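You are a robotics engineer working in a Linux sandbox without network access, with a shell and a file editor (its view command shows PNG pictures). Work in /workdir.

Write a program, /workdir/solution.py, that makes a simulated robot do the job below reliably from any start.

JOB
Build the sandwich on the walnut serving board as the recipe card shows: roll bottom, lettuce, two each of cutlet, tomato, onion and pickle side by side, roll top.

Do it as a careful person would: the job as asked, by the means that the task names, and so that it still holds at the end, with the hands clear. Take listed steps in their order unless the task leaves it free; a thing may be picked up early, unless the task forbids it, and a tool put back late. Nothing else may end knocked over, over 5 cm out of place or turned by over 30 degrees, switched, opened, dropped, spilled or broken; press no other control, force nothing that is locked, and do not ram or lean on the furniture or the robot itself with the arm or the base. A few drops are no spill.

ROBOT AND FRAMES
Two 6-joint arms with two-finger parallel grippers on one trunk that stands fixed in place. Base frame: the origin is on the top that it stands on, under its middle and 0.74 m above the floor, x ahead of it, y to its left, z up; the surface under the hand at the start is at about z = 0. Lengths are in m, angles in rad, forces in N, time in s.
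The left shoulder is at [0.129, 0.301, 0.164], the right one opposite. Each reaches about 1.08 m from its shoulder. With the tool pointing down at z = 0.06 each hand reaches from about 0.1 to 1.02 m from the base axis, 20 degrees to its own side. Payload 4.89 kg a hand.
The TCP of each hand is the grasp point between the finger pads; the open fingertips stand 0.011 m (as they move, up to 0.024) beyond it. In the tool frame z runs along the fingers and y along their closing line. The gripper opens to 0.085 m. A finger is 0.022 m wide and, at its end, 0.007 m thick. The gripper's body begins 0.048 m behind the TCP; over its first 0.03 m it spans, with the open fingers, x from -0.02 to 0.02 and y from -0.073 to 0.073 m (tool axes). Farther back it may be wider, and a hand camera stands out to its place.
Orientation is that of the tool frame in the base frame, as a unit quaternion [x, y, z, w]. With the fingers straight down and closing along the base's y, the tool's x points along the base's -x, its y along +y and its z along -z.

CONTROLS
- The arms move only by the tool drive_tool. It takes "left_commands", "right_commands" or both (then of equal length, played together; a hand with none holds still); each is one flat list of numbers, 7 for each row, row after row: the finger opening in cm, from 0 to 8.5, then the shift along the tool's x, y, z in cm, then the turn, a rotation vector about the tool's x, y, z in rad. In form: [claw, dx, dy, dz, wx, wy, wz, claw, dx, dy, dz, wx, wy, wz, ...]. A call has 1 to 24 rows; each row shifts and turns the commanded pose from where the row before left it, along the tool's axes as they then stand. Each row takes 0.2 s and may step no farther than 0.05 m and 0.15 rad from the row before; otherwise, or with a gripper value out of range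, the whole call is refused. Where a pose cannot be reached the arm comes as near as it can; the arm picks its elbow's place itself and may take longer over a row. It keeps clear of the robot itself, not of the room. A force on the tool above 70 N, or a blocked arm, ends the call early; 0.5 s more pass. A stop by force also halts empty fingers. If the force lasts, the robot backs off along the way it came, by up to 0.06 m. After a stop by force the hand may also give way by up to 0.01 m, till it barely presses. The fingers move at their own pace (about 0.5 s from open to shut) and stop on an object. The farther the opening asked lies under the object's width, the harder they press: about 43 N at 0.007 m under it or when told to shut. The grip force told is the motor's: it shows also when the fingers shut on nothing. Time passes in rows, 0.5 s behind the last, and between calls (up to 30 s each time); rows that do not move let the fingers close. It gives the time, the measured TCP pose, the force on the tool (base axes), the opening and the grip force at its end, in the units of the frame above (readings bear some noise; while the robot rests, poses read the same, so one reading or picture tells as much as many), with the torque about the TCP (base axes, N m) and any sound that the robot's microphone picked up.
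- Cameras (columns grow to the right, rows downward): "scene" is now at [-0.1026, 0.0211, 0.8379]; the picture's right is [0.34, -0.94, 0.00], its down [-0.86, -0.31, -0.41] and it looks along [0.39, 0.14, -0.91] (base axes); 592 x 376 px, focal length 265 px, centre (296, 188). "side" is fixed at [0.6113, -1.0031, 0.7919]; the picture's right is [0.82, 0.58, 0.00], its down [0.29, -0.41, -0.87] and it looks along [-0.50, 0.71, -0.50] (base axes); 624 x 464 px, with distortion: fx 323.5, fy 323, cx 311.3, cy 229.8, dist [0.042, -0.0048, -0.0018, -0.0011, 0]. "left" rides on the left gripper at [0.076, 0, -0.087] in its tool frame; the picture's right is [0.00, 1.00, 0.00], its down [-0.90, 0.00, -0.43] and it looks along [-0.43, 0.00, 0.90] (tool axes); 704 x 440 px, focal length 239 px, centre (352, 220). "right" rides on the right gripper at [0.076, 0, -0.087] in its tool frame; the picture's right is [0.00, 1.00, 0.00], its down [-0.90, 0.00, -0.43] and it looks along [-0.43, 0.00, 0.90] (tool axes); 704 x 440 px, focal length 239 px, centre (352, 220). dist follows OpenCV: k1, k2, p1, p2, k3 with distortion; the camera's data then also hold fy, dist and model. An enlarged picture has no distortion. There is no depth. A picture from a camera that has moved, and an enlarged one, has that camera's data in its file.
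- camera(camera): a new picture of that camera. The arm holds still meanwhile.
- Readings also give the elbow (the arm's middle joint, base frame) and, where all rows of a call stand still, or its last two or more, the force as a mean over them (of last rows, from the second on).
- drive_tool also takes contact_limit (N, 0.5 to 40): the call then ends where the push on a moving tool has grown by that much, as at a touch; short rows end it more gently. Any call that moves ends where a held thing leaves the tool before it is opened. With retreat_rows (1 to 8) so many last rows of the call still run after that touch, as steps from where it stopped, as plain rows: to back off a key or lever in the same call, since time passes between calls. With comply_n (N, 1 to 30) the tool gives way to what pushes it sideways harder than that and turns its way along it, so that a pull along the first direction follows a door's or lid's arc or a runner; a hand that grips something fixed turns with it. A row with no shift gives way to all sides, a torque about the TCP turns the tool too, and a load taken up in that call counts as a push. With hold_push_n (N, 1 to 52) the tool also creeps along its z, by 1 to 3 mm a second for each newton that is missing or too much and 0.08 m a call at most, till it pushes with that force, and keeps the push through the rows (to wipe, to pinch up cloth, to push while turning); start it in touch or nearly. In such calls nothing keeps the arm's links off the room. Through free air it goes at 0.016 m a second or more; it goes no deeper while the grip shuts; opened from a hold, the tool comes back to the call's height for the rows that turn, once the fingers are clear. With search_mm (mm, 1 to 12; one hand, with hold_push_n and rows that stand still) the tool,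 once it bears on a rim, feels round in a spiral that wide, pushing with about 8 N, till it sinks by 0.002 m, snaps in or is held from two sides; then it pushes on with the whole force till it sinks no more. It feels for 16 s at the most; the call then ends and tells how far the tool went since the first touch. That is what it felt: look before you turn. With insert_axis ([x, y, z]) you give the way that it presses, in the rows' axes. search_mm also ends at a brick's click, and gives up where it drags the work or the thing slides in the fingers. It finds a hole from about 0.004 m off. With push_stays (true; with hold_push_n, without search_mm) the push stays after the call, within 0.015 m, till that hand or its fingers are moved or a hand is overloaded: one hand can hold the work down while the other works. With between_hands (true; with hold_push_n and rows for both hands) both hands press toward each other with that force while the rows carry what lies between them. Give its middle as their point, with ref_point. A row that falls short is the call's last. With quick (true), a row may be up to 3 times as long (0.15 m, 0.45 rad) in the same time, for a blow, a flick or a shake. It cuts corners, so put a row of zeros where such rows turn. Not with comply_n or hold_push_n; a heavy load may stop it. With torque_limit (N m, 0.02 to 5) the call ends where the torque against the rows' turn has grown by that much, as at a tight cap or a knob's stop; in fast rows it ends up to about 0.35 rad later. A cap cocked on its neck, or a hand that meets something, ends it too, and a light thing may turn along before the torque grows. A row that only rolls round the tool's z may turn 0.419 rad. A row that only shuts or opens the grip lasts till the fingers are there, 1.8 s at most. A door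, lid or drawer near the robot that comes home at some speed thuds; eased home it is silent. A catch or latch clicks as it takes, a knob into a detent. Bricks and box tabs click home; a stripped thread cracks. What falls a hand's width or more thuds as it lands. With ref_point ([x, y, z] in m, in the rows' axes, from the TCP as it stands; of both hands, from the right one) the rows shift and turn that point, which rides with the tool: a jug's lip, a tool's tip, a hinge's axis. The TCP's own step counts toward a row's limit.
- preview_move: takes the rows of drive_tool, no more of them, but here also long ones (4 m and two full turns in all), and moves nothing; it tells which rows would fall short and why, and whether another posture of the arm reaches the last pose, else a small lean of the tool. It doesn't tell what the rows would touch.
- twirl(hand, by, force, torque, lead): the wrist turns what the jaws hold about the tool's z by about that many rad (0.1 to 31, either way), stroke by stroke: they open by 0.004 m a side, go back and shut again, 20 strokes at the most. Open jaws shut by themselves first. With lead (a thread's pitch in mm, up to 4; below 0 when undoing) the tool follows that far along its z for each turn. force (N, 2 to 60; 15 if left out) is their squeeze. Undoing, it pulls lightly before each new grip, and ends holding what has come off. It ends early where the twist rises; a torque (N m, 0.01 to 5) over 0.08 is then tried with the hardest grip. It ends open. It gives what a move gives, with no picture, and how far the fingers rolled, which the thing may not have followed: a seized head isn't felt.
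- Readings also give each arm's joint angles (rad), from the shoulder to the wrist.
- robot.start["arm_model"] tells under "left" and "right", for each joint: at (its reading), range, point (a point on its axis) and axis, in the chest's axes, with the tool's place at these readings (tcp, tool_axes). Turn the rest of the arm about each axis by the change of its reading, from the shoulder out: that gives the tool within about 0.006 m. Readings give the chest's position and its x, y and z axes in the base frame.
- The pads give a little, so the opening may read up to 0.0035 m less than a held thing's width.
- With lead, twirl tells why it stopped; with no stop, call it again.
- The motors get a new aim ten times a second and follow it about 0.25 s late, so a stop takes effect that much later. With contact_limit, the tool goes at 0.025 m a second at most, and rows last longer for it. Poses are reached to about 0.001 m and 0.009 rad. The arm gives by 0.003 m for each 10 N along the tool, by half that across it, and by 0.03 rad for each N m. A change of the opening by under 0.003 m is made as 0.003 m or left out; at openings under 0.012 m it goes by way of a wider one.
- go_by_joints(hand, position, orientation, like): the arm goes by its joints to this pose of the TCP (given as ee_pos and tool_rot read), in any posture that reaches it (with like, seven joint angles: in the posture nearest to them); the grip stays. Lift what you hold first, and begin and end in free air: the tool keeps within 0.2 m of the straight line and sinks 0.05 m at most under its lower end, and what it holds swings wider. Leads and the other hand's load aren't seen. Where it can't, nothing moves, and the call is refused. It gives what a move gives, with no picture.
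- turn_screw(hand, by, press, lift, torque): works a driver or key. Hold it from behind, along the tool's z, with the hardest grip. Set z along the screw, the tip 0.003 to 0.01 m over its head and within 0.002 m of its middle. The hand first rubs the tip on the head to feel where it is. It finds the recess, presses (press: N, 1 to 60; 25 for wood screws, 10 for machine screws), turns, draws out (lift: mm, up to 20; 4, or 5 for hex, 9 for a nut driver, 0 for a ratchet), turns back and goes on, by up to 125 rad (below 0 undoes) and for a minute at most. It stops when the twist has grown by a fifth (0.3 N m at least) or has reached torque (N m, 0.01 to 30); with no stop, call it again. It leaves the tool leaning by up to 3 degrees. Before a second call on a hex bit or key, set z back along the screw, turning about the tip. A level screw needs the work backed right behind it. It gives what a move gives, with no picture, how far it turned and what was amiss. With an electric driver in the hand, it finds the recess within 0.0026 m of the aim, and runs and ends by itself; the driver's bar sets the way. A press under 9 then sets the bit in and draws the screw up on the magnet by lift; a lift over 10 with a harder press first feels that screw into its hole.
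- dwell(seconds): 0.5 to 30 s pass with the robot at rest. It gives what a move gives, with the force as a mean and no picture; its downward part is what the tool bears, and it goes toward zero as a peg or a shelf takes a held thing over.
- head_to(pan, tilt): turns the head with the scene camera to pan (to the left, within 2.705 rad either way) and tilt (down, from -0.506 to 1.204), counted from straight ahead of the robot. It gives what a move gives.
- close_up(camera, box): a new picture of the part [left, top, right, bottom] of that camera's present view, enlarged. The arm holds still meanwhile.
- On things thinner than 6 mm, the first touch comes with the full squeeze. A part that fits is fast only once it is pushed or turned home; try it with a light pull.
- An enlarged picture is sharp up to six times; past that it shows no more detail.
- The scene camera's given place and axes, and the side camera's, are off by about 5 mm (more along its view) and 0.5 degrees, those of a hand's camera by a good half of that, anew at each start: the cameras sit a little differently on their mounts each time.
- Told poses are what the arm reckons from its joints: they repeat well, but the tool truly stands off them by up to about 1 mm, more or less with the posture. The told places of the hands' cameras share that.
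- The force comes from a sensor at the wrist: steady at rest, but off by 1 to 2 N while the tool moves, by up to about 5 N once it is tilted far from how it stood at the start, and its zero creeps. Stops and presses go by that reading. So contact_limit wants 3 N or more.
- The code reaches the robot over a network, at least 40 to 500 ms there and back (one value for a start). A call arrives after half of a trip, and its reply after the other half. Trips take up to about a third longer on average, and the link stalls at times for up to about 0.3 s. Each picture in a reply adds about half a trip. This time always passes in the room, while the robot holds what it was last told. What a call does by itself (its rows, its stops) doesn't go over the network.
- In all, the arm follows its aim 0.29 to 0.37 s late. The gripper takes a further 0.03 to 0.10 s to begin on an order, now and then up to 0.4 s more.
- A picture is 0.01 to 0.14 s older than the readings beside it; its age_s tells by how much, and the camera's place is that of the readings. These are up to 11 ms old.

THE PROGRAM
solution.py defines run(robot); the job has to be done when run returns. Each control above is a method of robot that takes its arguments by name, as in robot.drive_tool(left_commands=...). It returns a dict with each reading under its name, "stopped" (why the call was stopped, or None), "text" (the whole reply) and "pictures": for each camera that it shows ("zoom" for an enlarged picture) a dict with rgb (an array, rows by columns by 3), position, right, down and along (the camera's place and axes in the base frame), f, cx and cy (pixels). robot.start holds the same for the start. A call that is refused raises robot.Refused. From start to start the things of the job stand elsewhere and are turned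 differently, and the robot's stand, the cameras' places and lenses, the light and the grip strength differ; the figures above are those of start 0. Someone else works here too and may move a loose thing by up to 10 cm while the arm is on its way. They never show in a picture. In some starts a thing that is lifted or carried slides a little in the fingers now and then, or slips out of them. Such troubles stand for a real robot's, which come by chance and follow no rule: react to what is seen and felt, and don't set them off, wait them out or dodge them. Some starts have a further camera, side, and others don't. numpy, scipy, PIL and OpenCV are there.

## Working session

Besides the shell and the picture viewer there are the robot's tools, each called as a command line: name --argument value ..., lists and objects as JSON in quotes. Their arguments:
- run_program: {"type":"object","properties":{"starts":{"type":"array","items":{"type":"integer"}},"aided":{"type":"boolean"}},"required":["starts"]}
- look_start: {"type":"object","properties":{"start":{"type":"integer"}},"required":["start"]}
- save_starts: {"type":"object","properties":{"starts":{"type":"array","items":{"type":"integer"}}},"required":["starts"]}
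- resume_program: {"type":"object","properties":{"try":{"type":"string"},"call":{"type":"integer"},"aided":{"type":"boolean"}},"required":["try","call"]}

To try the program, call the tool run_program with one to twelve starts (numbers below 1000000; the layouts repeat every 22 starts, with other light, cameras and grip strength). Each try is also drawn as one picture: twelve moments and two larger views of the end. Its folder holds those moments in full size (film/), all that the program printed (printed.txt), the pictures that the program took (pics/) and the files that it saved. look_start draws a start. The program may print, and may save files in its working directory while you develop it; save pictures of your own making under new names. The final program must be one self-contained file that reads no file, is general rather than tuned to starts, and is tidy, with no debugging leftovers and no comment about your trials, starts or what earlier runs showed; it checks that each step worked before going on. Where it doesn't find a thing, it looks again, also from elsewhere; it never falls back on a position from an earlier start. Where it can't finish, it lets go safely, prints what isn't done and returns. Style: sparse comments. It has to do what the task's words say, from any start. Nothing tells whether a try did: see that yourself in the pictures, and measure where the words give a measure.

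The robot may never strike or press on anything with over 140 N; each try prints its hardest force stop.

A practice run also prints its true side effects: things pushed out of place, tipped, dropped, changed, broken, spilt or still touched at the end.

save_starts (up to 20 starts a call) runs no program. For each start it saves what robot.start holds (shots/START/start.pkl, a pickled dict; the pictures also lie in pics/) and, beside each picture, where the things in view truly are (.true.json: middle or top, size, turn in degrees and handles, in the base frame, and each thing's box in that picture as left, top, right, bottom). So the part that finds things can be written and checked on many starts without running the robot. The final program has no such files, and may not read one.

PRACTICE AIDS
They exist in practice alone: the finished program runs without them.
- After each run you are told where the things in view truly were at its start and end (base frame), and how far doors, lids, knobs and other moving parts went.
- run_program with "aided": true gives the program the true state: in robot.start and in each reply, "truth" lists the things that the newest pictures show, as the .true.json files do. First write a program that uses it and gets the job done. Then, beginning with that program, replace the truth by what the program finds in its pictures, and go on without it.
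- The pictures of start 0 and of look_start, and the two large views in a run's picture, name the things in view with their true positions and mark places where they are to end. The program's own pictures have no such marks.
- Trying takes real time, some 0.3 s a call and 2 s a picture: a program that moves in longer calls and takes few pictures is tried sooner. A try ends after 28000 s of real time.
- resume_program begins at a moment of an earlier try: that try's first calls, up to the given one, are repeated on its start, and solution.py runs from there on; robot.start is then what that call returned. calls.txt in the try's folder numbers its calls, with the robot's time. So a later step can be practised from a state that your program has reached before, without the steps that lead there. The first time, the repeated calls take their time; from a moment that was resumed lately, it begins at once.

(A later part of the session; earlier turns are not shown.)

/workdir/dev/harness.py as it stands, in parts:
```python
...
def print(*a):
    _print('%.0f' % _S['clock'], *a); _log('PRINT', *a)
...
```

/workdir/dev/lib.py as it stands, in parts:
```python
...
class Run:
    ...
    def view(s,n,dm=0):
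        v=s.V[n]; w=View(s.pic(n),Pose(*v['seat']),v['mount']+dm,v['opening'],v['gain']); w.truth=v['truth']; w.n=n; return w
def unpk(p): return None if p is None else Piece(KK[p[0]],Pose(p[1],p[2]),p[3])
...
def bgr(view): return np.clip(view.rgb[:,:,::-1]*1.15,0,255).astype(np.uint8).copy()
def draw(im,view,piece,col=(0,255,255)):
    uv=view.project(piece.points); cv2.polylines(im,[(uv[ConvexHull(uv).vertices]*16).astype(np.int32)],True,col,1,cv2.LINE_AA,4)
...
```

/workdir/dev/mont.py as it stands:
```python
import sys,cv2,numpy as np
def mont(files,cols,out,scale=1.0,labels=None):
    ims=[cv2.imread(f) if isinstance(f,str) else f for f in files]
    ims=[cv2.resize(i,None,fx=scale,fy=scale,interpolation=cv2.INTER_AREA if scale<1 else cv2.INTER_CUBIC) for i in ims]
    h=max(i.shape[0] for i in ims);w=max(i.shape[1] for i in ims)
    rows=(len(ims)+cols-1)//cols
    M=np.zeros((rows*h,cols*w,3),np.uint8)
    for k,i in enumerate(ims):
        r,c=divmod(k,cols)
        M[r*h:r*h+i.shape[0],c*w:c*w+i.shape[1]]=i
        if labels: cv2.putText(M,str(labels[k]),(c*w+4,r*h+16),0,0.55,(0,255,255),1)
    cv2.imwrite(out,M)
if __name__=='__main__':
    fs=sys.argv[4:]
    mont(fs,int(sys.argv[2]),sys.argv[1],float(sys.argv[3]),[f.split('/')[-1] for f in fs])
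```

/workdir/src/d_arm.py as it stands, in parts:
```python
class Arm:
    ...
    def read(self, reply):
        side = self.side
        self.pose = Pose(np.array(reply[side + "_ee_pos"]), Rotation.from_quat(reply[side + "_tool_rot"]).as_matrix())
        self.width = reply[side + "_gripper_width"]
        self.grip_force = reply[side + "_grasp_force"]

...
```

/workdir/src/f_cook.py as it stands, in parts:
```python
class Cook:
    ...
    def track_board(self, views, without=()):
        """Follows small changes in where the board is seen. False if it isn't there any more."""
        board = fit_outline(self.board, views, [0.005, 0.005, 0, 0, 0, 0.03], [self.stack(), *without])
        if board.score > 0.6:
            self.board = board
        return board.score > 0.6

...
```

run_program --starts '[2,3,4,6,13,14,17,19,20]' --aided true

```text
start 2: the program ran to its end; ended at 502 s after 376 calls; force stops 0; side effects: none; picture: runs/010_start2/film.png
truly, at the start (base frame, m): roll bottom middle [0.238, 0.543, 0.01], turned 16.0 degrees; lettuce leaf middle [0.461, -0.117, 0.019], its own corners [[0.42, -0.066, 0.017], [0.447, -0.179, 0.018], [0.501, -0.166, 0.018], [0.475, -0.053, 0.017]], 100% lying open; fried cutlet middle [0.166, 0.268, 0.015], turned 61.0 degrees; fried cutlet middle [0.341, 0.328, 0.021], turned -107.0 degrees; tomato slice middle [0.419, 0.03, 0.005], turned -109.0 degrees; tomato slice middle [0.126, 0.013, 0.005], turned 89.0 degrees; red onion slice middle [0.443, -0.308, 0.005], turned -176.0 degrees; red onion slice middle [0.315, -0.077, 0.011], turned 101.0 degrees; pickle chip middle [0.319, -0.365, 0.005], turned 53.0 degrees; pickle chip middle [0.064, -0.211, 0.005], turned 74.0 degrees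; roll top middle [0.307, 0.422, 0.013], turned -4.0 degrees; walnut serving board middle [0.3, 0.1, 0.008], turned -90.0 degrees; recipe card middle [0.61, 0.187, 0.133], turned -88.0 degrees; white prep mat middle [0.24, -0.175, 0.003], turned -90.0 degrees
truly, at the end (base frame, m): roll bottom middle [0.299, 0.105, 0.026], turned -90.0 degrees; lettuce leaf middle [0.298, 0.104, 0.037], its own corners [[0.267, 0.162, 0.038], [0.273, 0.046, 0.037], [0.328, 0.049, 0.038], [0.324, 0.165, 0.037]], 100% lying open; fried cutlet middle [0.303, 0.148, 0.045], turned -1.0 degrees; fried cutlet middle [0.298, 0.063, 0.045], turned -179.0 degrees; tomato slice middle [0.299, 0.063, 0.058], turned 59.0 degrees; red onion slice middle [0.3, 0.061, 0.067], turned -85.0 degrees; red onion slice middle [0.298, 0.152, 0.067], turned 156.0 degrees; pickle chip middle [0.298, 0.066, 0.076], turned 27.0 degrees; pickle chip middle [0.064, -0.211, 0.005], turned 74.0 degrees; roll top middle [0.307, 0.422, 0.013], turned -4.0 degrees; walnut serving board middle [0.3, 0.1, 0.008], turned -90.0 degrees
347 Trying again: the pickle chip is no longer where it was.
498 Stopped: no loose pickle chip was found.
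502 Not done: pickle chip, roll top.

start 3: the program ran to its end; ended at 831 s after 660 calls; force stops 0; side effects: none; picture: runs/010_start3/film.png
truly, at the start (base frame, m): roll bottom middle [0.432, 0.463, 0.01], turned 178.0 degrees; lettuce leaf middle [0.513, -0.223, 0.019], its own corners [[0.464, -0.18, 0.017], [0.51, -0.286, 0.018], [0.56, -0.265, 0.018], [0.516, -0.158, 0.017]], 100% lying open; fried cutlet middle [0.21, 0.204, 0.02], turned -48.0 degrees; fried cutlet middle [0.436, 0.17, 0.008], turned -44.0 degrees; tomato slice middle [0.337, -0.407, 0.005], turned 53.0 degrees; tomato slice middle [0.253, -0.138, 0.011], turned 175.0 degrees; red onion slice middle [0.18, 0.029, 0.005], turned -83.0 degrees; red onion slice middle [0.19, -0.422, 0.005], turned -143.0 degrees; pickle chip middle [0.148, -0.213, 0.005], turned -178.0 degrees; pickle chip middle [0.176, -0.062, 0.005], turned 94.0 degrees; roll top middle [0.22, 0.353, 0.013], turned 7.0 degrees; walnut serving board middle [0.344, 0.04, 0.008], turned -84.0 degrees; recipe card middle [0.644, 0.122, 0.133], turned -95.0 degrees; small draining rack middle [0.311, 0.242, 0.007], turned -84.0 degrees; white prep mat middle [0.29, -0.221, 0.003], turned -91.0 degrees
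truly, at the end (base frame, m): roll bottom middle [0.345, 0.039, 0.026], turned 96.0 degrees; lettuce leaf middle [0.343, 0.038, 0.037], its own corners [[0.307, 0.093, 0.038], [0.324, -0.022, 0.037], [0.378, -0.014, 0.038], [0.363, 0.101, 0.037]], 100% lying open; fried cutlet middle [0.339, 0.084, 0.045], turned 7.0 degrees; fried cutlet middle [0.349, -0.003, 0.045], turned -173.0 degrees; tomato slice middle [0.348, 0.002, 0.058], turned -1.0 degrees; tomato slice middle [0.337, 0.087, 0.058], turned -87.0 degrees; red onion slice middle [0.336, 0.086, 0.067], turned -48.0 degrees; red onion slice middle [0.349, -0.003, 0.067], turned -115.0 degrees; pickle chip middle [0.338, 0.086, 0.076], turned -75.0 degrees; pickle chip middle [0.349, 0.0, 0.076], turned 70.0 degrees; roll top middle [0.342, 0.039, 0.091]; walnut serving board middle [0.344, 0.04, 0.008], turned -84.0 degrees
256 Trying again: the tomato slice slipped from the fingers.
745 Trying again: the roll top is no longer where it was.
831 The sandwich is built.

start 4: the program ran to its end; ended at 567 s after 393 calls; force stops 0; side effects: none; picture: runs/010_start4/film.png
truly, at the start (base frame, m): roll bottom middle [0.41, 0.413, 0.01], turned 156.0 degrees; lettuce leaf middle [0.442, -0.26, 0.019], its own corners [[0.416, -0.2, 0.017], [0.413, -0.316, 0.018], [0.467, -0.318, 0.018], [0.472, -0.202, 0.017]], 100% lying open; fried cutlet middle [0.122, 0.145, 0.015], turned 88.0 degrees; fried cutlet middle [0.355, 0.142, 0.02], turned 92.0 degrees; tomato slice middle [0.245, -0.374, 0.011], turned -83.0 degrees; tomato slice middle [0.31, -0.302, 0.011], turned 88.0 degrees; red onion slice middle [0.266, -0.544, 0.005], turned -103.0 degrees; red onion slice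 middle [0.179, -0.119, 0.005], turned 180.0 degrees; pickle chip middle [0.176, -0.362, 0.011], turned -124.0 degrees; pickle chip middle [0.369, -0.402, 0.005], turned 125.0 degrees; roll top middle [0.336, 0.286, 0.013], turned 175.0 degrees; walnut serving board middle [0.375, -0.031, 0.008], turned -93.0 degrees; recipe card middle [0.647, 0.015, 0.133], turned -91.0 degrees; small draining rack middle [0.249, 0.158, 0.007], turned -93.0 degrees
truly, at the end (base frame, m): roll bottom middle [0.375, -0.021, 0.026], turned 87.0 degrees; lettuce leaf middle [0.383, -0.022, 0.037], its own corners [[0.354, 0.037, 0.037], [0.356, -0.079, 0.037], [0.41, -0.079, 0.037], [0.411, 0.037, 0.036]], 100% lying open; fried cutlet middle [0.376, 0.025, 0.045], turned 3.0 degrees; fried cutlet middle [0.371, -0.063, 0.045], turned -4.0 degrees; tomato slice middle [0.372, -0.063, 0.058], turned -118.0 degrees; tomato slice middle [0.378, 0.021, 0.058], turned 177.0 degrees; red onion slice middle [0.377, 0.024, 0.067], turned 29.0 degrees; red onion slice middle [0.372, -0.064, 0.067], turned -139.0 degrees; pickle chip middle [0.176, -0.362, 0.011], turned -124.0 degrees; pickle chip middle [0.372, -0.065, 0.076], turned -134.0 degrees; roll top middle [0.336, 0.286, 0.013], turned 175.0 degrees; walnut serving board middle [0.375, -0.031, 0.008], turned -93.0 degrees
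44 Trying again: the roll bottom is no longer where it was.
484 Trying again: a finger met something beside the pickle chip.
563 Stopped: no loose pickle chip was found.
566 Not done: pickle chip, roll top.

start 6: the program ran to its end; ended at 535 s after 575 calls; force stops 0; side effects: none; picture: runs/010_start6/film.png
truly, at the start (base frame, m): roll bottom middle [0.307, 0.42, 0.01], turned 31.0 degrees; lettuce leaf middle [0.508, -0.226, 0.019], its own corners [[0.477, -0.168, 0.017], [0.483, -0.284, 0.018], [0.538, -0.281, 0.018], [0.533, -0.165, 0.017]], 100% lying open; fried cutlet middle [0.154, 0.162, 0.021], turned -103.0 degrees; fried cutlet middle [0.321, 0.1, 0.016], turned 49.0 degrees; tomato slice middle [0.204, -0.274, 0.009], turned -166.0 degrees; tomato slice middle [0.311, -0.271, 0.011], turned 35.0 degrees; red onion slice middle [0.066, -0.245, 0.005], turned 77.0 degrees; pickle chip middle [0.331, -0.492, 0.005], turned -63.0 degrees; pickle chip middle [0.276, -0.412, 0.011], turned 151.0 degrees; roll top middle [0.422, 0.232, 0.013], turned 26.0 degrees; walnut serving board middle [0.278, -0.098, 0.008], turned 8.0 degrees; recipe card middle [0.651, -0.144, 0.133], turned -89.0 degrees; white prep mat middle [0.3, -0.318, 0.003], turned -90.0 degrees; small draining rack middle [0.209, 0.155, 0.007], turned -97.0 degrees
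truly, at the end (base frame, m): roll bottom middle [0.268, -0.101, 0.026], turned 8.0 degrees; lettuce leaf middle [0.27, -0.099, 0.037], its own corners [[0.324, -0.063, 0.038], [0.209, -0.081, 0.037], [0.217, -0.135, 0.038], [0.332, -0.119, 0.037]], 100% lying open; fried cutlet middle [0.222, -0.107, 0.045], turned -80.0 degrees; fried cutlet middle [0.312, -0.096, 0.045], turned 99.0 degrees; tomato slice middle [0.224, -0.106, 0.058], turned 127.0 degrees; tomato slice middle [0.31, -0.095, 0.058], turned 42.0 degrees; red onion slice middle [0.314, -0.094, 0.067], turned 115.0 degrees; roll top middle [0.267, -0.1, 0.091]; walnut serving board middle [0.278, -0.098, 0.008], turned 8.0 degrees
535 The sandwich is built.

start 13: the program ran to its end; ended at 592 s after 507 calls; force stops 0; side effects: none; picture: runs/010_start13/film.png
truly, at the start (base frame, m): roll bottom middle [0.318, 0.54, 0.01], turned -49.0 degrees; lettuce leaf middle [0.452, -0.192, 0.019], its own corners [[0.413, -0.14, 0.017], [0.437, -0.253, 0.018], [0.491, -0.242, 0.018], [0.468, -0.128, 0.017]], 100% lying open; fried cutlet middle [0.23, 0.247, 0.008], turned -64.0 degrees; fried cutlet middle [0.431, 0.223, 0.021], turned 179.0 degrees; tomato slice middle [0.239, -0.263, 0.011], turned -83.0 degrees; tomato slice middle [0.355, -0.213, 0.011], turned -32.0 degrees; red onion slice middle [0.138, -0.214, 0.005], turned -113.0 degrees; red onion slice middle [0.148, 0.001, 0.005], turned -161.0 degrees; pickle chip middle [0.452, -0.323, 0.005], turned 49.0 degrees; pickle chip middle [0.261, -0.34, 0.01], turned 104.0 degrees; roll top middle [0.371, 0.379, 0.013], turned 11.0 degrees; walnut serving board middle [0.344, 0.037, 0.008], turned -85.0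 degrees; recipe card middle [0.628, -0.056, 0.133], turned -86.0 degrees; small draining rack middle [0.387, 0.261, 0.007], turned -98.0 degrees; white prep mat middle [0.29, -0.225, 0.003], turned -90.0 degrees
truly, at the end (base frame, m): roll bottom middle [0.343, 0.038, 0.026], turned -85.0 degrees; lettuce leaf middle [0.34, 0.04, 0.037], its own corners [[0.304, 0.095, 0.038], [0.321, -0.02, 0.037], [0.375, -0.013, 0.038], [0.361, 0.102, 0.037]], 100% lying open; fried cutlet middle [0.339, 0.083, 0.045], turned -177.0 degrees; fried cutlet middle [0.344, -0.003, 0.045], turned -171.0 degrees; tomato slice middle [0.339, 0.086, 0.058], turned 4.0 degrees; tomato slice middle [0.346, -0.005, 0.058], turned 50.0 degrees; red onion slice middle [0.339, 0.086, 0.067], turned -23.0 degrees; red onion slice middle [0.345, -0.006, 0.067], turned -125.0 degrees; pickle chip middle [0.34, 0.084, 0.076], turned 157.0 degrees; pickle chip middle [0.346, -0.004, 0.076], turned 88.0 degrees; roll top middle [0.342, 0.041, 0.091]; walnut serving board middle [0.344, 0.037, 0.008], turned -85.0 degrees
221 Trying again: the tomato slice slipped from the fingers.
386 Trying again: the onion slice slipped from the fingers.
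492 Trying again: the board is no longer where it was.
592 The sandwich is built.

start 14: the program ran to its end; ended at 557 s after 474 calls; force stops 0; side effects: none; picture: runs/010_start14/film.png
truly, at the start (base frame, m): roll bottom middle [0.326, 0.43, 0.01], turned -8.0 degrees; lettuce leaf middle [0.465, -0.304, 0.019], its own corners [[0.447, -0.241, 0.017], [0.428, -0.355, 0.018], [0.481, -0.364, 0.018], [0.503, -0.251, 0.017]], 100% lying open; fried cutlet middle [0.21, 0.124, 0.017], turned 133.0 degrees; fried cutlet middle [0.409, 0.146, 0.021], turned -151.0 degrees; tomato slice middle [0.126, -0.169, 0.005], turned -94.0 degrees; tomato slice middle [0.24, -0.064, 0.005], turned -175.0 degrees; red onion slice middle [0.198, -0.326, 0.009], turned 169.0 degrees; red onion slice middle [0.434, -0.491, 0.005], turned 122.0 degrees; pickle chip middle [0.332, -0.339, 0.011], turned 154.0 degrees; pickle chip middle [0.486, -0.165, 0.005], turned 103.0 degrees; roll top middle [0.354, 0.273, 0.013], turned 5.0 degrees; walnut serving board middle [0.35, -0.05, 0.008], turned -90.0 degrees; recipe card middle [0.633, -0.038, 0.133], turned -94.0 degrees; upturned relish dish middle [0.464, -0.304, 0.01], turned -100.0 degrees; small draining rack middle [0.324, 0.165, 0.007], turned -90.0 degrees; white prep mat middle [0.29, -0.325, 0.003], turned -90.0 degrees
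truly, at the end (base frame, m): roll bottom middle [0.349, -0.051, 0.026], turned -91.0 degrees; lettuce leaf middle [0.348, -0.047, 0.037], its own corners [[0.318, 0.011, 0.038], [0.322, -0.105, 0.037], [0.377, -0.103, 0.038], [0.375, 0.012, 0.037]], 100% lying open; fried cutlet middle [0.348, -0.007, 0.045], turned -180.0 degrees; fried cutlet middle [0.347, -0.095, 0.045], turned -179.0 degrees; tomato slice middle [0.348, -0.008, 0.058], turned -48.0 degrees; tomato slice middle [0.348, -0.096, 0.058], turned -86.0 degrees; red onion slice middle [0.348, -0.005, 0.067], turned -146.0 degrees; pickle chip middle [0.349, -0.007, 0.076], turned 178.0 degrees; roll top middle [0.349, -0.052, 0.091]; walnut serving board middle [0.35, -0.05, 0.008], turned -90.0 degrees
557 The sandwich is built.

start 17: the program ran to its end; ended at 607 s after 453 calls; force stops 0; side effects: none; picture: runs/010_start17/film.png
truly, at the start (base frame, m): roll bottom middle [0.366, 0.605, 0.01], turned 123.0 degrees; lettuce leaf middle [0.447, -0.106, 0.019], its own corners [[0.448, -0.041, 0.017], [0.397, -0.145, 0.018], [0.446, -0.169, 0.018], [0.499, -0.066, 0.017]], 100% lying open; fried cutlet middle [0.175, 0.264, 0.008], turned 155.0 degrees; fried cutlet middle [0.42, 0.317, 0.021], turned 153.0 degrees; tomato slice middle [0.279, -0.187, 0.011], turned 129.0 degrees; tomato slice middle [0.333, -0.053, 0.011], turned -40.0 degrees; red onion slice middle [0.105, 0.091, 0.005], turned -118.0 degrees; red onion slice middle [0.372, -0.316, 0.005], turned 4.0 degrees; pickle chip middle [0.153, -0.109, 0.005], turned -89.0 degrees; pickle chip middle [0.374, -0.217, 0.011], turned -177.0 degrees; roll top middle [0.337, 0.446, 0.013], turned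 -180.0 degrees; walnut serving board middle [0.341, 0.117, 0.008], turned 153.0 degrees; recipe card middle [0.631, 0.258, 0.133], turned -100.0 degrees; small draining rack middle [0.356, 0.351, 0.007], turned -94.0 degrees; white prep mat middle [0.29, -0.125, 0.003], turned -90.0 degrees
truly, at the end (base frame, m): roll bottom middle [0.343, 0.116, 0.026], turned -27.0 degrees; lettuce leaf middle [0.343, 0.117, 0.037], its own corners [[0.277, 0.115, 0.038], [0.384, 0.069, 0.037], [0.406, 0.119, 0.038], [0.3, 0.167, 0.037]], 100% lying open; fried cutlet middle [0.301, 0.138, 0.045], turned -115.0 degrees; fried cutlet middle [0.383, 0.096, 0.045], turned 64.0 degrees; roll top middle [0.343, 0.116, 0.091]; walnut serving board middle [0.341, 0.117, 0.008], turned 153.0 degrees; small draining rack middle [0.356, 0.351, 0.007], turned -94.0 degrees
177 Trying again: the cutlet slipped from the fingers.
212 Trying again: the cutlet slipped from the fingers.
318 Trying again: the tomato slice slipped from the fingers.
516 Trying again: the pickle chip slipped from the fingers.
607 The sandwich is built.

start 19: the program ran to its end; ended at 415 s after 287 calls; force stops 0; side effects: none; picture: runs/010_start19/film.png
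truly, at the start (base frame, m): roll bottom middle [0.173, 0.681, 0.01], turned -126.0 degrees; lettuce leaf middle [0.402, -0.11, 0.019], its own corners [[0.383, -0.047, 0.017], [0.367, -0.162, 0.018], [0.421, -0.17, 0.018], [0.439, -0.056, 0.017]], 100% lying open; fried cutlet middle [0.211, 0.353, 0.021], turned 5.0 degrees; fried cutlet middle [0.369, 0.437, 0.021], turned 91.0 degrees; tomato slice middle [0.024, 0.096, 0.005], turned 117.0 degrees; tomato slice middle [0.253, 0.015, 0.011], turned -76.0 degrees; red onion slice middle [0.171, -0.141, 0.011], turned 107.0 degrees; red onion slice middle [0.196, -0.26, 0.005], turned -174.0 degrees; pickle chip middle [0.348, -0.263, 0.005], turned 121.0 degrees; pickle chip middle [0.262, -0.126, 0.011], turned 40.0 degrees; roll top middle [0.219, 0.514, 0.013], turned -1.0 degrees; walnut serving board middle [0.265, 0.199, 0.008], turned 105.0 degrees; recipe card middle [0.537, 0.291, 0.133], turned -88.0 degrees; white prep mat middle [0.24, -0.075, 0.003], turned -90.0 degrees; small draining rack middle [0.29, 0.405, 0.007], turned -90.0 degrees
truly, at the end (base frame, m): roll bottom middle [0.265, 0.201, 0.026], turned -75.0 degrees; lettuce leaf middle [0.265, 0.198, 0.037], its own corners [[0.221, 0.246, 0.038], [0.256, 0.135, 0.037], [0.308, 0.151, 0.038], [0.275, 0.263, 0.037]], 100% lying open; fried cutlet middle [0.278, 0.159, 0.045], turned 16.0 degrees; fried cutlet middle [0.253, 0.245, 0.045], turned 17.0 degrees; tomato slice middle [0.253, 0.244, 0.058], turned 116.0 degrees; tomato slice middle [0.276, 0.16, 0.058], turned -105.0 degrees; red onion slice middle [0.171, -0.141, 0.011], turned 107.0 degrees; red onion slice middle [0.197, -0.261, 0.005], turned -174.0 degrees; pickle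 chip middle [0.348, -0.263, 0.005], turned 121.0 degrees; pickle chip middle [0.262, -0.126, 0.011], turned 40.0 degrees; roll top middle [0.219, 0.514, 0.013], turned -1.0 degrees; walnut serving board middle [0.265, 0.199, 0.008], turned 105.0 degrees; white prep mat middle [0.24, -0.075, 0.003], turned -90.0 degrees; upturned relish dish middle [0.402, -0.11, 0.01], turned -99.0 degrees
385 Trying again: the left arm has no way to where it is needed.
413 Stopped: the left arm has no way to where it is needed.
413 Stopped: the left arm has no way to where it is needed.
413 Not done: onion slice, pickle chip, roll top.

start 20: the program ran to its end; ended at 962 s after 782 calls; force stops 0; side effects: none; picture: runs/010_start20/film.png
truly, at the start (base frame, m): roll bottom middle [0.479, 0.448, 0.01], turned 172.0 degrees; lettuce leaf middle [0.501, -0.287, 0.019], its own corners [[0.454, -0.242, 0.017], [0.495, -0.35, 0.018], [0.546, -0.331, 0.018], [0.507, -0.222, 0.017]], 100% lying open; fried cutlet middle [0.206, 0.145, 0.017], turned -102.0 degrees; fried cutlet middle [0.409, 0.182, 0.02], turned -80.0 degrees; tomato slice middle [0.245, -0.283, 0.011], turned 57.0 degrees; tomato slice middle [0.465, -0.005, 0.005], turned 175.0 degrees; red onion slice middle [0.198, -0.035, 0.005], turned -173.0 degrees; red onion slice middle [0.368, -0.465, 0.005], turned 64.0 degrees; pickle chip middle [0.089, -0.233, 0.005], turned -47.0 degrees; pickle chip middle [0.216, -0.386, 0.011], turned 135.0 degrees; roll top middle [0.302, 0.315, 0.013], turned -4.0 degrees; walnut serving board middle [0.35, 0.0, 0.008], turned -90.0 degrees; recipe card middle [0.627, 0.031, 0.133], turned -96.0 degrees; white prep mat middle [0.29, -0.275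, 0.003], turned -90.0 degrees; small draining rack middle [0.301, 0.207, 0.007], turned -83.0 degrees
truly, at the end (base frame, m): roll bottom middle [0.348, -0.002, 0.026], turned 88.0 degrees; lettuce leaf middle [0.345, 0.004, 0.037], its own corners [[0.317, 0.063, 0.038], [0.318, -0.053, 0.037], [0.373, -0.053, 0.038], [0.374, 0.063, 0.037]], 100% lying open; fried cutlet middle [0.344, -0.042, 0.045], turned 180.0 degrees; fried cutlet middle [0.354, 0.046, 0.045], turned 179.0 degrees; tomato slice middle [0.346, -0.044, 0.058], turned -3.0 degrees; tomato slice middle [0.352, 0.044, 0.058], turned 112.0 degrees; red onion slice middle [0.348, 0.041, 0.067], turned -145.0 degrees; red onion slice middle [0.346, -0.045, 0.067], turned -143.0 degrees; pickle chip middle [0.35, 0.042, 0.076], turned 179.0 degrees; roll top middle [0.347, -0.001, 0.091]; walnut serving board middle [0.35, 0.0, 0.008], turned -90.0 degrees
170 Trying again: the cutlet slipped from the fingers.
250 Trying again: the cutlet slipped from the fingers.
293 Trying again: the cutlet slipped from the fingers.
332 Trying again: the cutlet slipped from the fingers.
364 Trying again: the cutlet is no longer where it was.
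465 Trying again: the tomato slice slipped from the fingers.
603 Trying again: the onion slice slipped from the fingers.
792 Trying again: neither arm reaches the pickle chip.
961 The sandwich is built.
```

```bash
cd /workdir; cat > dev/lg.sh <<'E'
#!/bin/sh
# run from to
awk -v a=$2 -v b=$3 '$1+0>=a && $1+0<=b' /workdir/runs/$1/log.txt | grep -v "in measure\|track_board.*q [01].[089]\|carry True" | sed 's/the commanded pose is now the measured one//; s/fit_outline in //; s/ hand would fall short//' | awk '{k=$2 $3} k==p && $2=="preview:" {n++; next} {if(n)print "      (+" n " previews)"; n=0; p=k; print}' | cut -c1-${4:-170}
E
chmod +x dev/lg.sh; dev/lg.sh 010_start2 335 352; dev/lg.sh 010_start2 400 500 | grep "measure\|preview" | head -12; echo; dev/lg.sh 010_start4 470 486;dev/lg.sh 010_start4 487 570 | grep "measure\|preview" | head; echo; dev/lg.sh 010_start19 365 414 230
```

```text
 335.3    measure in find [70, 72] None
 342.1    measure in find [74, 76] pickle chip [ 319. -363.    4.] yaw -0 tilt 0.0 q 1.00 | err [ 0.2  2.1 -0.5] true tilt 0
 342.1 pick call 267  
 346.8    approach right open 0.052 cost 0.08 tool tilt 0 twist 0.05 at [ 0.3192 -0.3629  0.0251]
 346.8    pick [77] pickle chip [ 319. -363.    4.] yaw -0 tilt 0.0 q 0.00 | err [ 90.2 -28.9  -0.5] true tilt 0
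 346.8 PRINT Trying again: the pickle chip is no longer where it was.
 346.8 let_go call 270
 348.3    set_opening 0.0620 -> 0.0624 force 0.00
 350.1 check_layer call 272 pickle chip 
 442.3    measure in find [95, 97] None
 469.3    measure in find [101, 103] None

 474.5    measure in find [103, 105] pickle chip [ 178. -363.   15.] yaw -6 tilt 35.3 q 1.00 | err [ 1.6 -1.5  4.4] true tilt 0
 474.5 pick call 327  
 479.8    approach right open 0.052 cost 0.17 tool tilt 35 twist 0.54 at [ 0.184  -0.3535  0.0322]
 479.8    pick [106] pickle chip [ 179. -359.   13.] yaw -6 tilt 35.3 q 1.00 | err [2.6 2.6 1.6] true tilt 0
 484.4   STOP call 332 stopped in row 11 (right hand): the force on the tool changed by as much as was asked; the commanded pose now lies on the row's line, as far along 
 484.4    feel_down touch 4.9 off [1.7 2.9 3.6]
 484.4 PRINT Trying again: a finger met something beside the pickle chip.
 484.4 let_go call 332
 485.6    set_opening 0.0620 -> 0.0624 force 0.10
 504.7    measure in find [111, 113] None
 523.6    measure in find [116, 118] None

 374.4    approach left open 0.064 cost 0.10 tool tilt 0 twist -0.92 at [ 0.1969 -0.258   0.0235]
 374.4    pick [59] onion slice [ 195. -263.    4.] yaw 0 tilt 0.0 q 1.00 | err [-0.8 -3.1 -0.5] true tilt 0
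 380.2    feel_down touch None off [ 0.6  0.  -0.1]
 382.4    set_opening 0.0445 -> 0.0472 force 0.00
 383.6    set_opening 0.0415 -> 0.0448 force 8.30
 385.4 place call 230 
 385.4   preview: left: row 1, 2 (row 1: the arm would meet the other arm; short by 0.016 m and 0.0 rad; another posture of the arm reaches the last pose)
      (+45 previews)
 385.4 PRINT Trying again: the left arm has no way to where it is needed.
 385.4 let_go call 276
 385.4   preview: left: row 1 (row 1: the arm would meet the other arm; short by 0.016 m and 0.0 rad; another posture of the arm reaches the last pose)
      (+1 previews)
 407.5    feel_down touch None off [ 0.  -0.4  0.8]
 408.9    set_opening 0.0640 -> 0.0640 force 0.00
 413.1 check_layer call 283 onion slice 
 413.1   preview: left: row 1, 2 (row 1: the arm would meet the other arm; short by 0.04 m and 0.0 rad; another posture of the arm reaches the last pose)
      (+1 previews)
 413.1 PRINT Stopped: the left arm has no way to where it is needed.
 413.1 stand_back call 285
 413.1   preview: left: row 1, 2 (row 1: the arm would meet the other arm; short by 0.04 m and 0.0 rad; another posture of the arm reaches the last pose)
      (+1 previews)
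 413.1 PRINT Stopped: the left arm has no way to where it is needed.
 413.1 PRINT Not done: onion slice, pickle chip, roll top.
 413.1 real 487 cpu 23 calls 287
```

```bash
cd /workdir; grep -h "measure.*None\|in measure" runs/010_start2/log.txt | tail -5 | cut -c1-150; grep -h "in measure" runs/010_start4/log.txt | tail -3| cut -c1-150; python3 - <<'E'
import sys; sys.path.insert(0,'dev')
from lib import *
ims=[]
for r,ns in (('runs/010_start2',(70,72,95,97)),('runs/010_start4',(103,105,111,113))):
    R=Run(r)
    for n in ns:
        v=R.view(n); im=bgr(v)
        for e in R.events:
            if n in e['views'] and e['r']: draw(im,v,unpk(e['r']))
        ims.append(im[:,132:572])
mont(ims,4,'dev/m1.png',.7)
E
```

```text
 342.1    fit_outline in measure [74, 76] pickle chip [ 320. -363.    6.] yaw 0 tilt 7.5 q 1.00 | err [0.8 2.  0.7] true tilt 0
 378.3    measure in find [82, 84] None
 384.4    fit_outline in measure [86, 88] pickle chip [ 231. -333.    5.] yaw 0 tilt 3.5 q 0.86 | err [ 1.8  1.  -0.3] true tilt 0
 442.3    measure in find [95, 97] None
 469.3    measure in find [101, 103] None
 370.2    fit_outline in measure [77, 79] onion slice [ 268. -547.    5.] yaw 0 tilt 3.9 q 1.00 | err [ 1.7 -2.6  0.5] true tilt 0
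 408.5    fit_outline in measure [85, 87] pickle chip [ 372. -402.    5.] yaw -0 tilt 4.6 q 1.00 | err [ 2.8 -0.1  0.2] true tilt 0
 474.5    fit_outline in measure [103, 105] pickle chip [ 179. -362.   15.] yaw -1 tilt 16.6 q 1.00 | err [ 2.5 -0.4  4.1] true tilt 0
```

View /workdir/dev/m1.png

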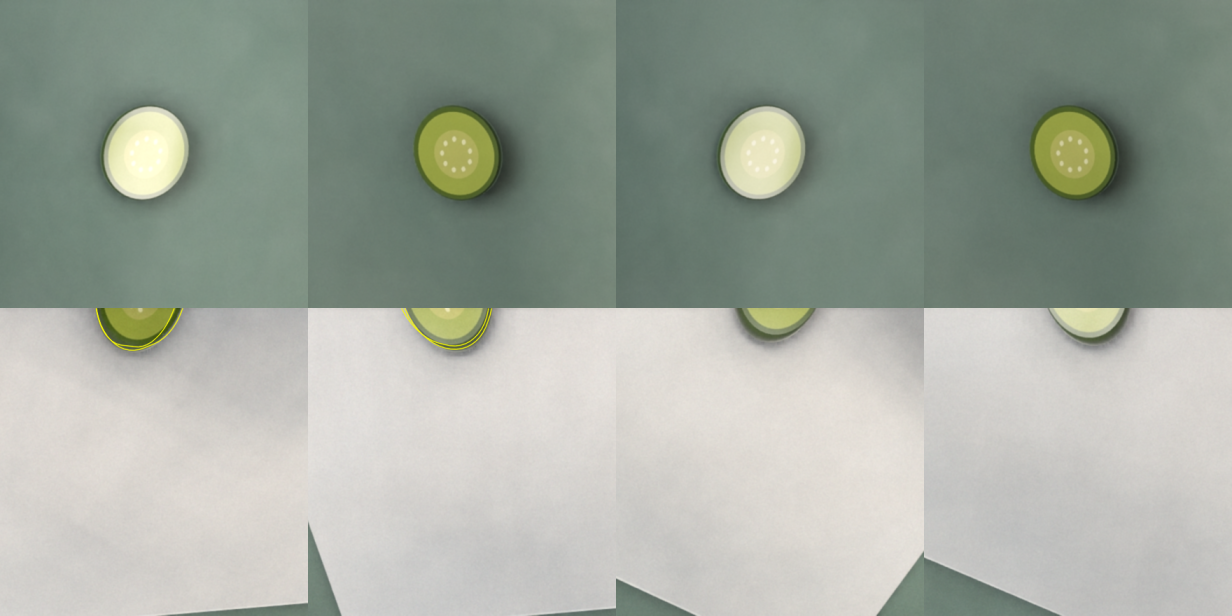

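```bash
cd /workdir; cat > dev/grips.py <<'E'
import re,sys,glob,collections
G=collections.defaultdict(list)
for r in sorted(glob.glob('runs/'+sys.argv[1])):
    L=open(r+'/log.txt').read().split('\n'); kind=None; cur=None
    for l in L:
        m=re.search(r'find call \d+ (.*)',l)
        if m: kind=m[1].strip()
        if ' pick call' in l: cur=dict(run=r[5:],t=l[:6],g=[],c=[],slip='',tilt=None); G[kind].append(cur); st='pick'
        if cur is None: continue
        m=re.search(r'tool tilt (\d+)',l)
        if m: cur['tilt']=m[1]
        m=re.search(r'set_opening (\S+) -> (\S+) force (\S+)',l)
        if m and st=='pick': cur['g'].append('%.1f>%.1f:%.1f'%(float(m[1])*1e3,float(m[2])*1e3,float(m[3])))
        m=re.search(r'carry \w+ force (\S+)',l)
        if m: cur['c'].append(m[1][:-1])
        if 'place call' in l: st='place'
        if 'let_go call' in l: st='x'
        if 'left the tool' in l: cur['slip']+=' LEFT@%s row%s'%(st,re.search(r'row (\d+)',l)[1])
        if 'slipped' in l: cur['slip']+=' SLIP'
for k,v in G.items():
    v=[c for c in v if c['g']]
    print(k,len(v),' '.join(','.join(x.split('>')[1] for x in c['g']) for c in v) if len(sys.argv)<3 else '')
    for c in v:
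        if c['slip']: print('    ',c['run'],c['t'],'tilt',c['tilt'],c['g'],c['c'],c['slip'])
E
python3 dev/grips.py '010*'; grep -h SOUND runs/010*/log.txt | cut -c1-150 | head -3
```

```text
roll bottom 9 46.7:2.9 49.3:1.8 48.7:2.2 47.2:2.4 48.8:1.1,43.9:3.0 46.9:2.1 46.8:2.3 48.9:1.6 48.8:1.7
lettuce leaf 9 59.2:0.0 59.0:0.0 59.2:0.1 58.8:0.1 59.2:0.0 59.2:0.1 59.2:0.1 59.2:0.0 59.2:0.0
cutlet 24 53.1:1.4,51.2:9.9 52.8:3.1 53.3:1.3,51.5:4.7 53.3:2.1 52.7:2.3 53.1:1.9 52.7:1.6 53.1:2.4 53.2:2.0 53.2:1.3,51.6:5.1 53.2:1.6 52.8:4.0 51.9:0.6,50.4:4.8 53.7:1.9 52.8:1.3,50.8:4.5 51.9:0.0,49.9:2.4 52.8:1.8 53.2:1.8 49.6:17.6 54.4:0.0,51.7:6.8 52.8:1.6 53.2:1.9 53.2:1.3,51.7:8.3 53.2:2.4
     010_start17  163.3 tilt 0 ['52.0>53.1:1.9'] []  LEFT@pick row4 SLIP
     010_start17  197.2 tilt 0 ['52.0>52.7:1.6'] ['1.7']  LEFT@place row6 SLIP
     010_start19  143.8 tilt 0 ['52.0>53.2:2.0'] ['1.9', '2.0', '1.8']  LEFT@pick row1
     010_start20  153.7 tilt 27 ['52.0>51.9:0.6', '49.0>50.4:4.8'] []  LEFT@pick row3 SLIP
     010_start20  234.5 tilt 27 ['52.0>52.8:1.3', '49.0>50.8:4.5'] []  LEFT@pick row4 SLIP
     010_start20  274.9 tilt 26 ['52.0>51.9:0.0', '49.0>49.9:2.4'] []  LEFT@pick row1 SLIP
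     010_start20  317.5 tilt 25 ['52.0>52.8:1.8'] []  LEFT@pick row1 SLIP
     010_start3  143.2 tilt 37 ['52.0>49.6:17.6'] ['1.6', '0.8', '0.8']  LEFT@pick row1
     010_start3  194.9 tilt 0 ['52.0>54.4:0.0', '49.0>51.7:6.8'] ['6.5', '6.2', '6.3']  LEFT@pick row1
tomato slice 22 46.7:2.0 46.7:2.4 46.7:1.9 46.8:2.2 46.8:2.1 46.8:1.5 46.8:2.0 46.8:2.1 46.7:3.4 48.4:3.4 46.8:2.0 44.9:3.0 49.3:7.7 46.9:1.7 47.3:1.4 47.3:2.2 44.7:2.4 47.7:7.6 46.8:1.7 46.8:2.2 46.9:2.5 46.9:6.7
     010_start13  208.6 tilt 8 ['46.0>46.7:2.0'] ['2.1']  LEFT@place row6 SLIP
     010_start17  304.3 tilt 0 ['46.0>46.8:2.0'] ['2.0']  LEFT@place row10 SLIP
     010_start19  245.0 tilt 0 ['46.0>46.7:3.4'] ['2.6', '1.5', '1.9']  LEFT@pick row1
     010_start19  308.6 tilt 0 ['46.0>48.4:3.4'] ['1.6', '1.6', '1.8']  LEFT@pick row1
     010_start20  438.8 tilt 0 ['46.0>49.3:7.7'] ['2.2']  LEFT@pick row1 LEFT@place row7 SLIP
     010_start3  242.5 tilt 0 ['46.0>47.3:2.2'] []  LEFT@pick row4 SLIP
     010_start3  325.0 tilt 0 ['46.0>47.7:7.6'] ['1.6', '1.9', '1.7']  LEFT@pick row1
     010_start4  249.6 tilt 0 ['46.0>46.8:1.7'] ['2.1', '2.2', '2.0']  LEFT@pick row3
     010_start6  243.9 tilt 24 ['46.0>46.9:6.7'] ['2.6', '1.9', '1.5']  LEFT@pick row2
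onion slice 20 46.1:4.9 46.1:3.4 45.6:3.6 46.1:2.8 46.1:2.7 47.7:0.2,43.7:5.6 46.0:3.7 47.2:0.0,44.8:8.3 45.6:4.3 46.0:3.4 46.0:3.2 46.0:2.8 46.0:3.2 46.0:3.1 45.6:3.1 45.6:3.9 45.6:3.9 45.6:3.8 45.5:3.5 46.0:4.1
     010_start13  358.5 tilt 8 ['44.5>46.1:3.4'] ['4.2']  LEFT@place row14 SLIP
     010_start20  585.5 tilt 0 ['44.5>46.0:3.2'] ['2.5']  LEFT@place row17 SLIP
pickle chip 17 32.3:2.0 32.0:2.5 32.0:1.9 32.4:1.7 32.8:2.7 31.9:1.7 31.9:1.7 31.9:2.4 31.9:1.8 32.3:1.3 31.9:2.2 31.9:1.7 31.9:2.3 31.3:1.9 32.1:3.1 31.9:2.3 31.9:1.9
     010_start14  471.4 tilt 0 ['31.5>32.8:2.7'] ['1.5', '1.6', '1.8']  LEFT@pick row1
     010_start17  503.2 tilt 0 ['31.5>31.9:1.7'] ['2.0']  LEFT@place row8 SLIP
     010_start17  535.1 tilt 0 ['31.5>31.9:2.4'] ['1.2', '1.6', '1.7']  LEFT@pick row1
     010_start20  871.8 tilt 26 ['31.5>31.9:2.2'] ['1.7', '1.6', '1.7']  LEFT@place row11
     010_start6  400.8 tilt 0 ['31.5>31.9:2.3'] ['1.9', '1.8', '2.5']  LEFT@pick row1
roll top 6 46.7:1.8 47.2:1.8 44.7:3.0 45.5:2.8 46.8:1.7 46.4:2.4
 385.6   SOUND ['heard: thud']
```

```bash
cd /workdir; f(){ dev/lg.sh $1 $2 $3 175 | grep "measure\|approach\|pick \[\|feel_down\|set_open" | head -${4:-5}; echo; }; f 010_start20 438 450; f 010_start3 325 338; f 010_start6 243 257;  f 010_start3 143 160; f 010_start20 153 169 6; f 010_start20 364 420 9| tail -7; python3 - <<'E'
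import sys; sys.path.insert(0,'dev')
from lib import *
ims=[]
for r,who in (('runs/010_start20',0),('runs/010_start3',0)):
    R=Run(r)
    es=[e for e in R.events if e['piece'][0]=='cutlet' and e['who'] in('find','pick')]
    for n in (es[0]['views'][0],es[1]['views'][0],es[1]['views'][0]+1):
        v=R.view(n); im=bgr(v)
        for e in R.events:
            if n in e['views'] and e['r'] and e['who']!='measure': draw(im,v,unpk(e['r']))
        ims.append(im[:,92:612])
mont(ims,3,'dev/m1.png',.85)
E
```

```text
 438.8    measure in find [84, 86] tomato slice [ 246. -283.   12.] yaw 0 tilt 0.0 q 1.00 | err [1.2 0.1 0.7] true tilt 0

 325.0    measure in find [53, 55] tomato slice [ 252. -135.   11.] yaw -0 tilt 0.0 q 0.99 | err [-0.4  2.8 -0.3] true tilt 0
 330.7    approach right open 0.068 cost 0.34 tool tilt 0 twist -0.58 at [ 0.2516 -0.1352  0.0295]
 330.7    pick [56] tomato slice [ 255. -138.   11.] yaw -0 tilt 0.0 q 1.00 | err [ 3.   0.3 -0.3] true tilt 0
 336.1    feel_down touch None off [-0.1  0.3 -0.4]

 243.9    measure in find [48, 50] tomato slice [ 205. -273.    9.] yaw 0 tilt 9.5 q 1.00 | err [ 1.3  1.3 -0.2] true tilt 10

 143.2    measure in find [20, 22] cutlet [212. 202.  20.] yaw 46 tilt 23.3 q 1.00 | err [ 1.8 -1.8 -0.4] dyaw 3.9 true tilt 22

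 153.7    measure in find [24, 26] cutlet [207. 143.  18.] yaw 166 tilt 26.6 q 1.00 | err [ 0.6 -2.1  0.5] dyaw -2.4 true tilt 27
 159.1    approach left open 0.071 cost 1.11 tool tilt 27 twist 0.68 at [0.2049 0.1346 0.0344]
 159.1    pick [27] cutlet [208. 144.  18.] yaw 166 tilt 26.6 q 1.00 | err [ 1.7 -1.1  1.2] dyaw -2.3 true tilt 27
 165.6    feel_down touch None off [-0.3 -0.5  0.2]
 166.9    set_opening 0.0520 -> 0.0519 force 0.60
 168.3    set_opening 0.0490 -> 0.0504 force 4.80

 391.0    measure in find [76, 78] cutlet [152. 144.   8.] yaw 143 tilt 0.0 q 1.00 | err [-0.  -2.8  0. ] dyaw -2.3 true tilt 0
 395.8    approach left open 0.071 cost 0.38 tool tilt 0 twist 0.12 at [0.152  0.1442 0.0226]
 395.8    pick [79] cutlet [154. 146.   8.] yaw 144 tilt 0.0 q 1.00 | err [ 1.9 -1.1  0. ] dyaw -1.3 true tilt 0
 402.6    feel_down touch None off [ 0.6  0.6 -0.8]
 403.9    set_opening 0.0520 -> 0.0532 force 1.80
 415.8    feel_down touch None off [-1.   0.7 -0.2]
```

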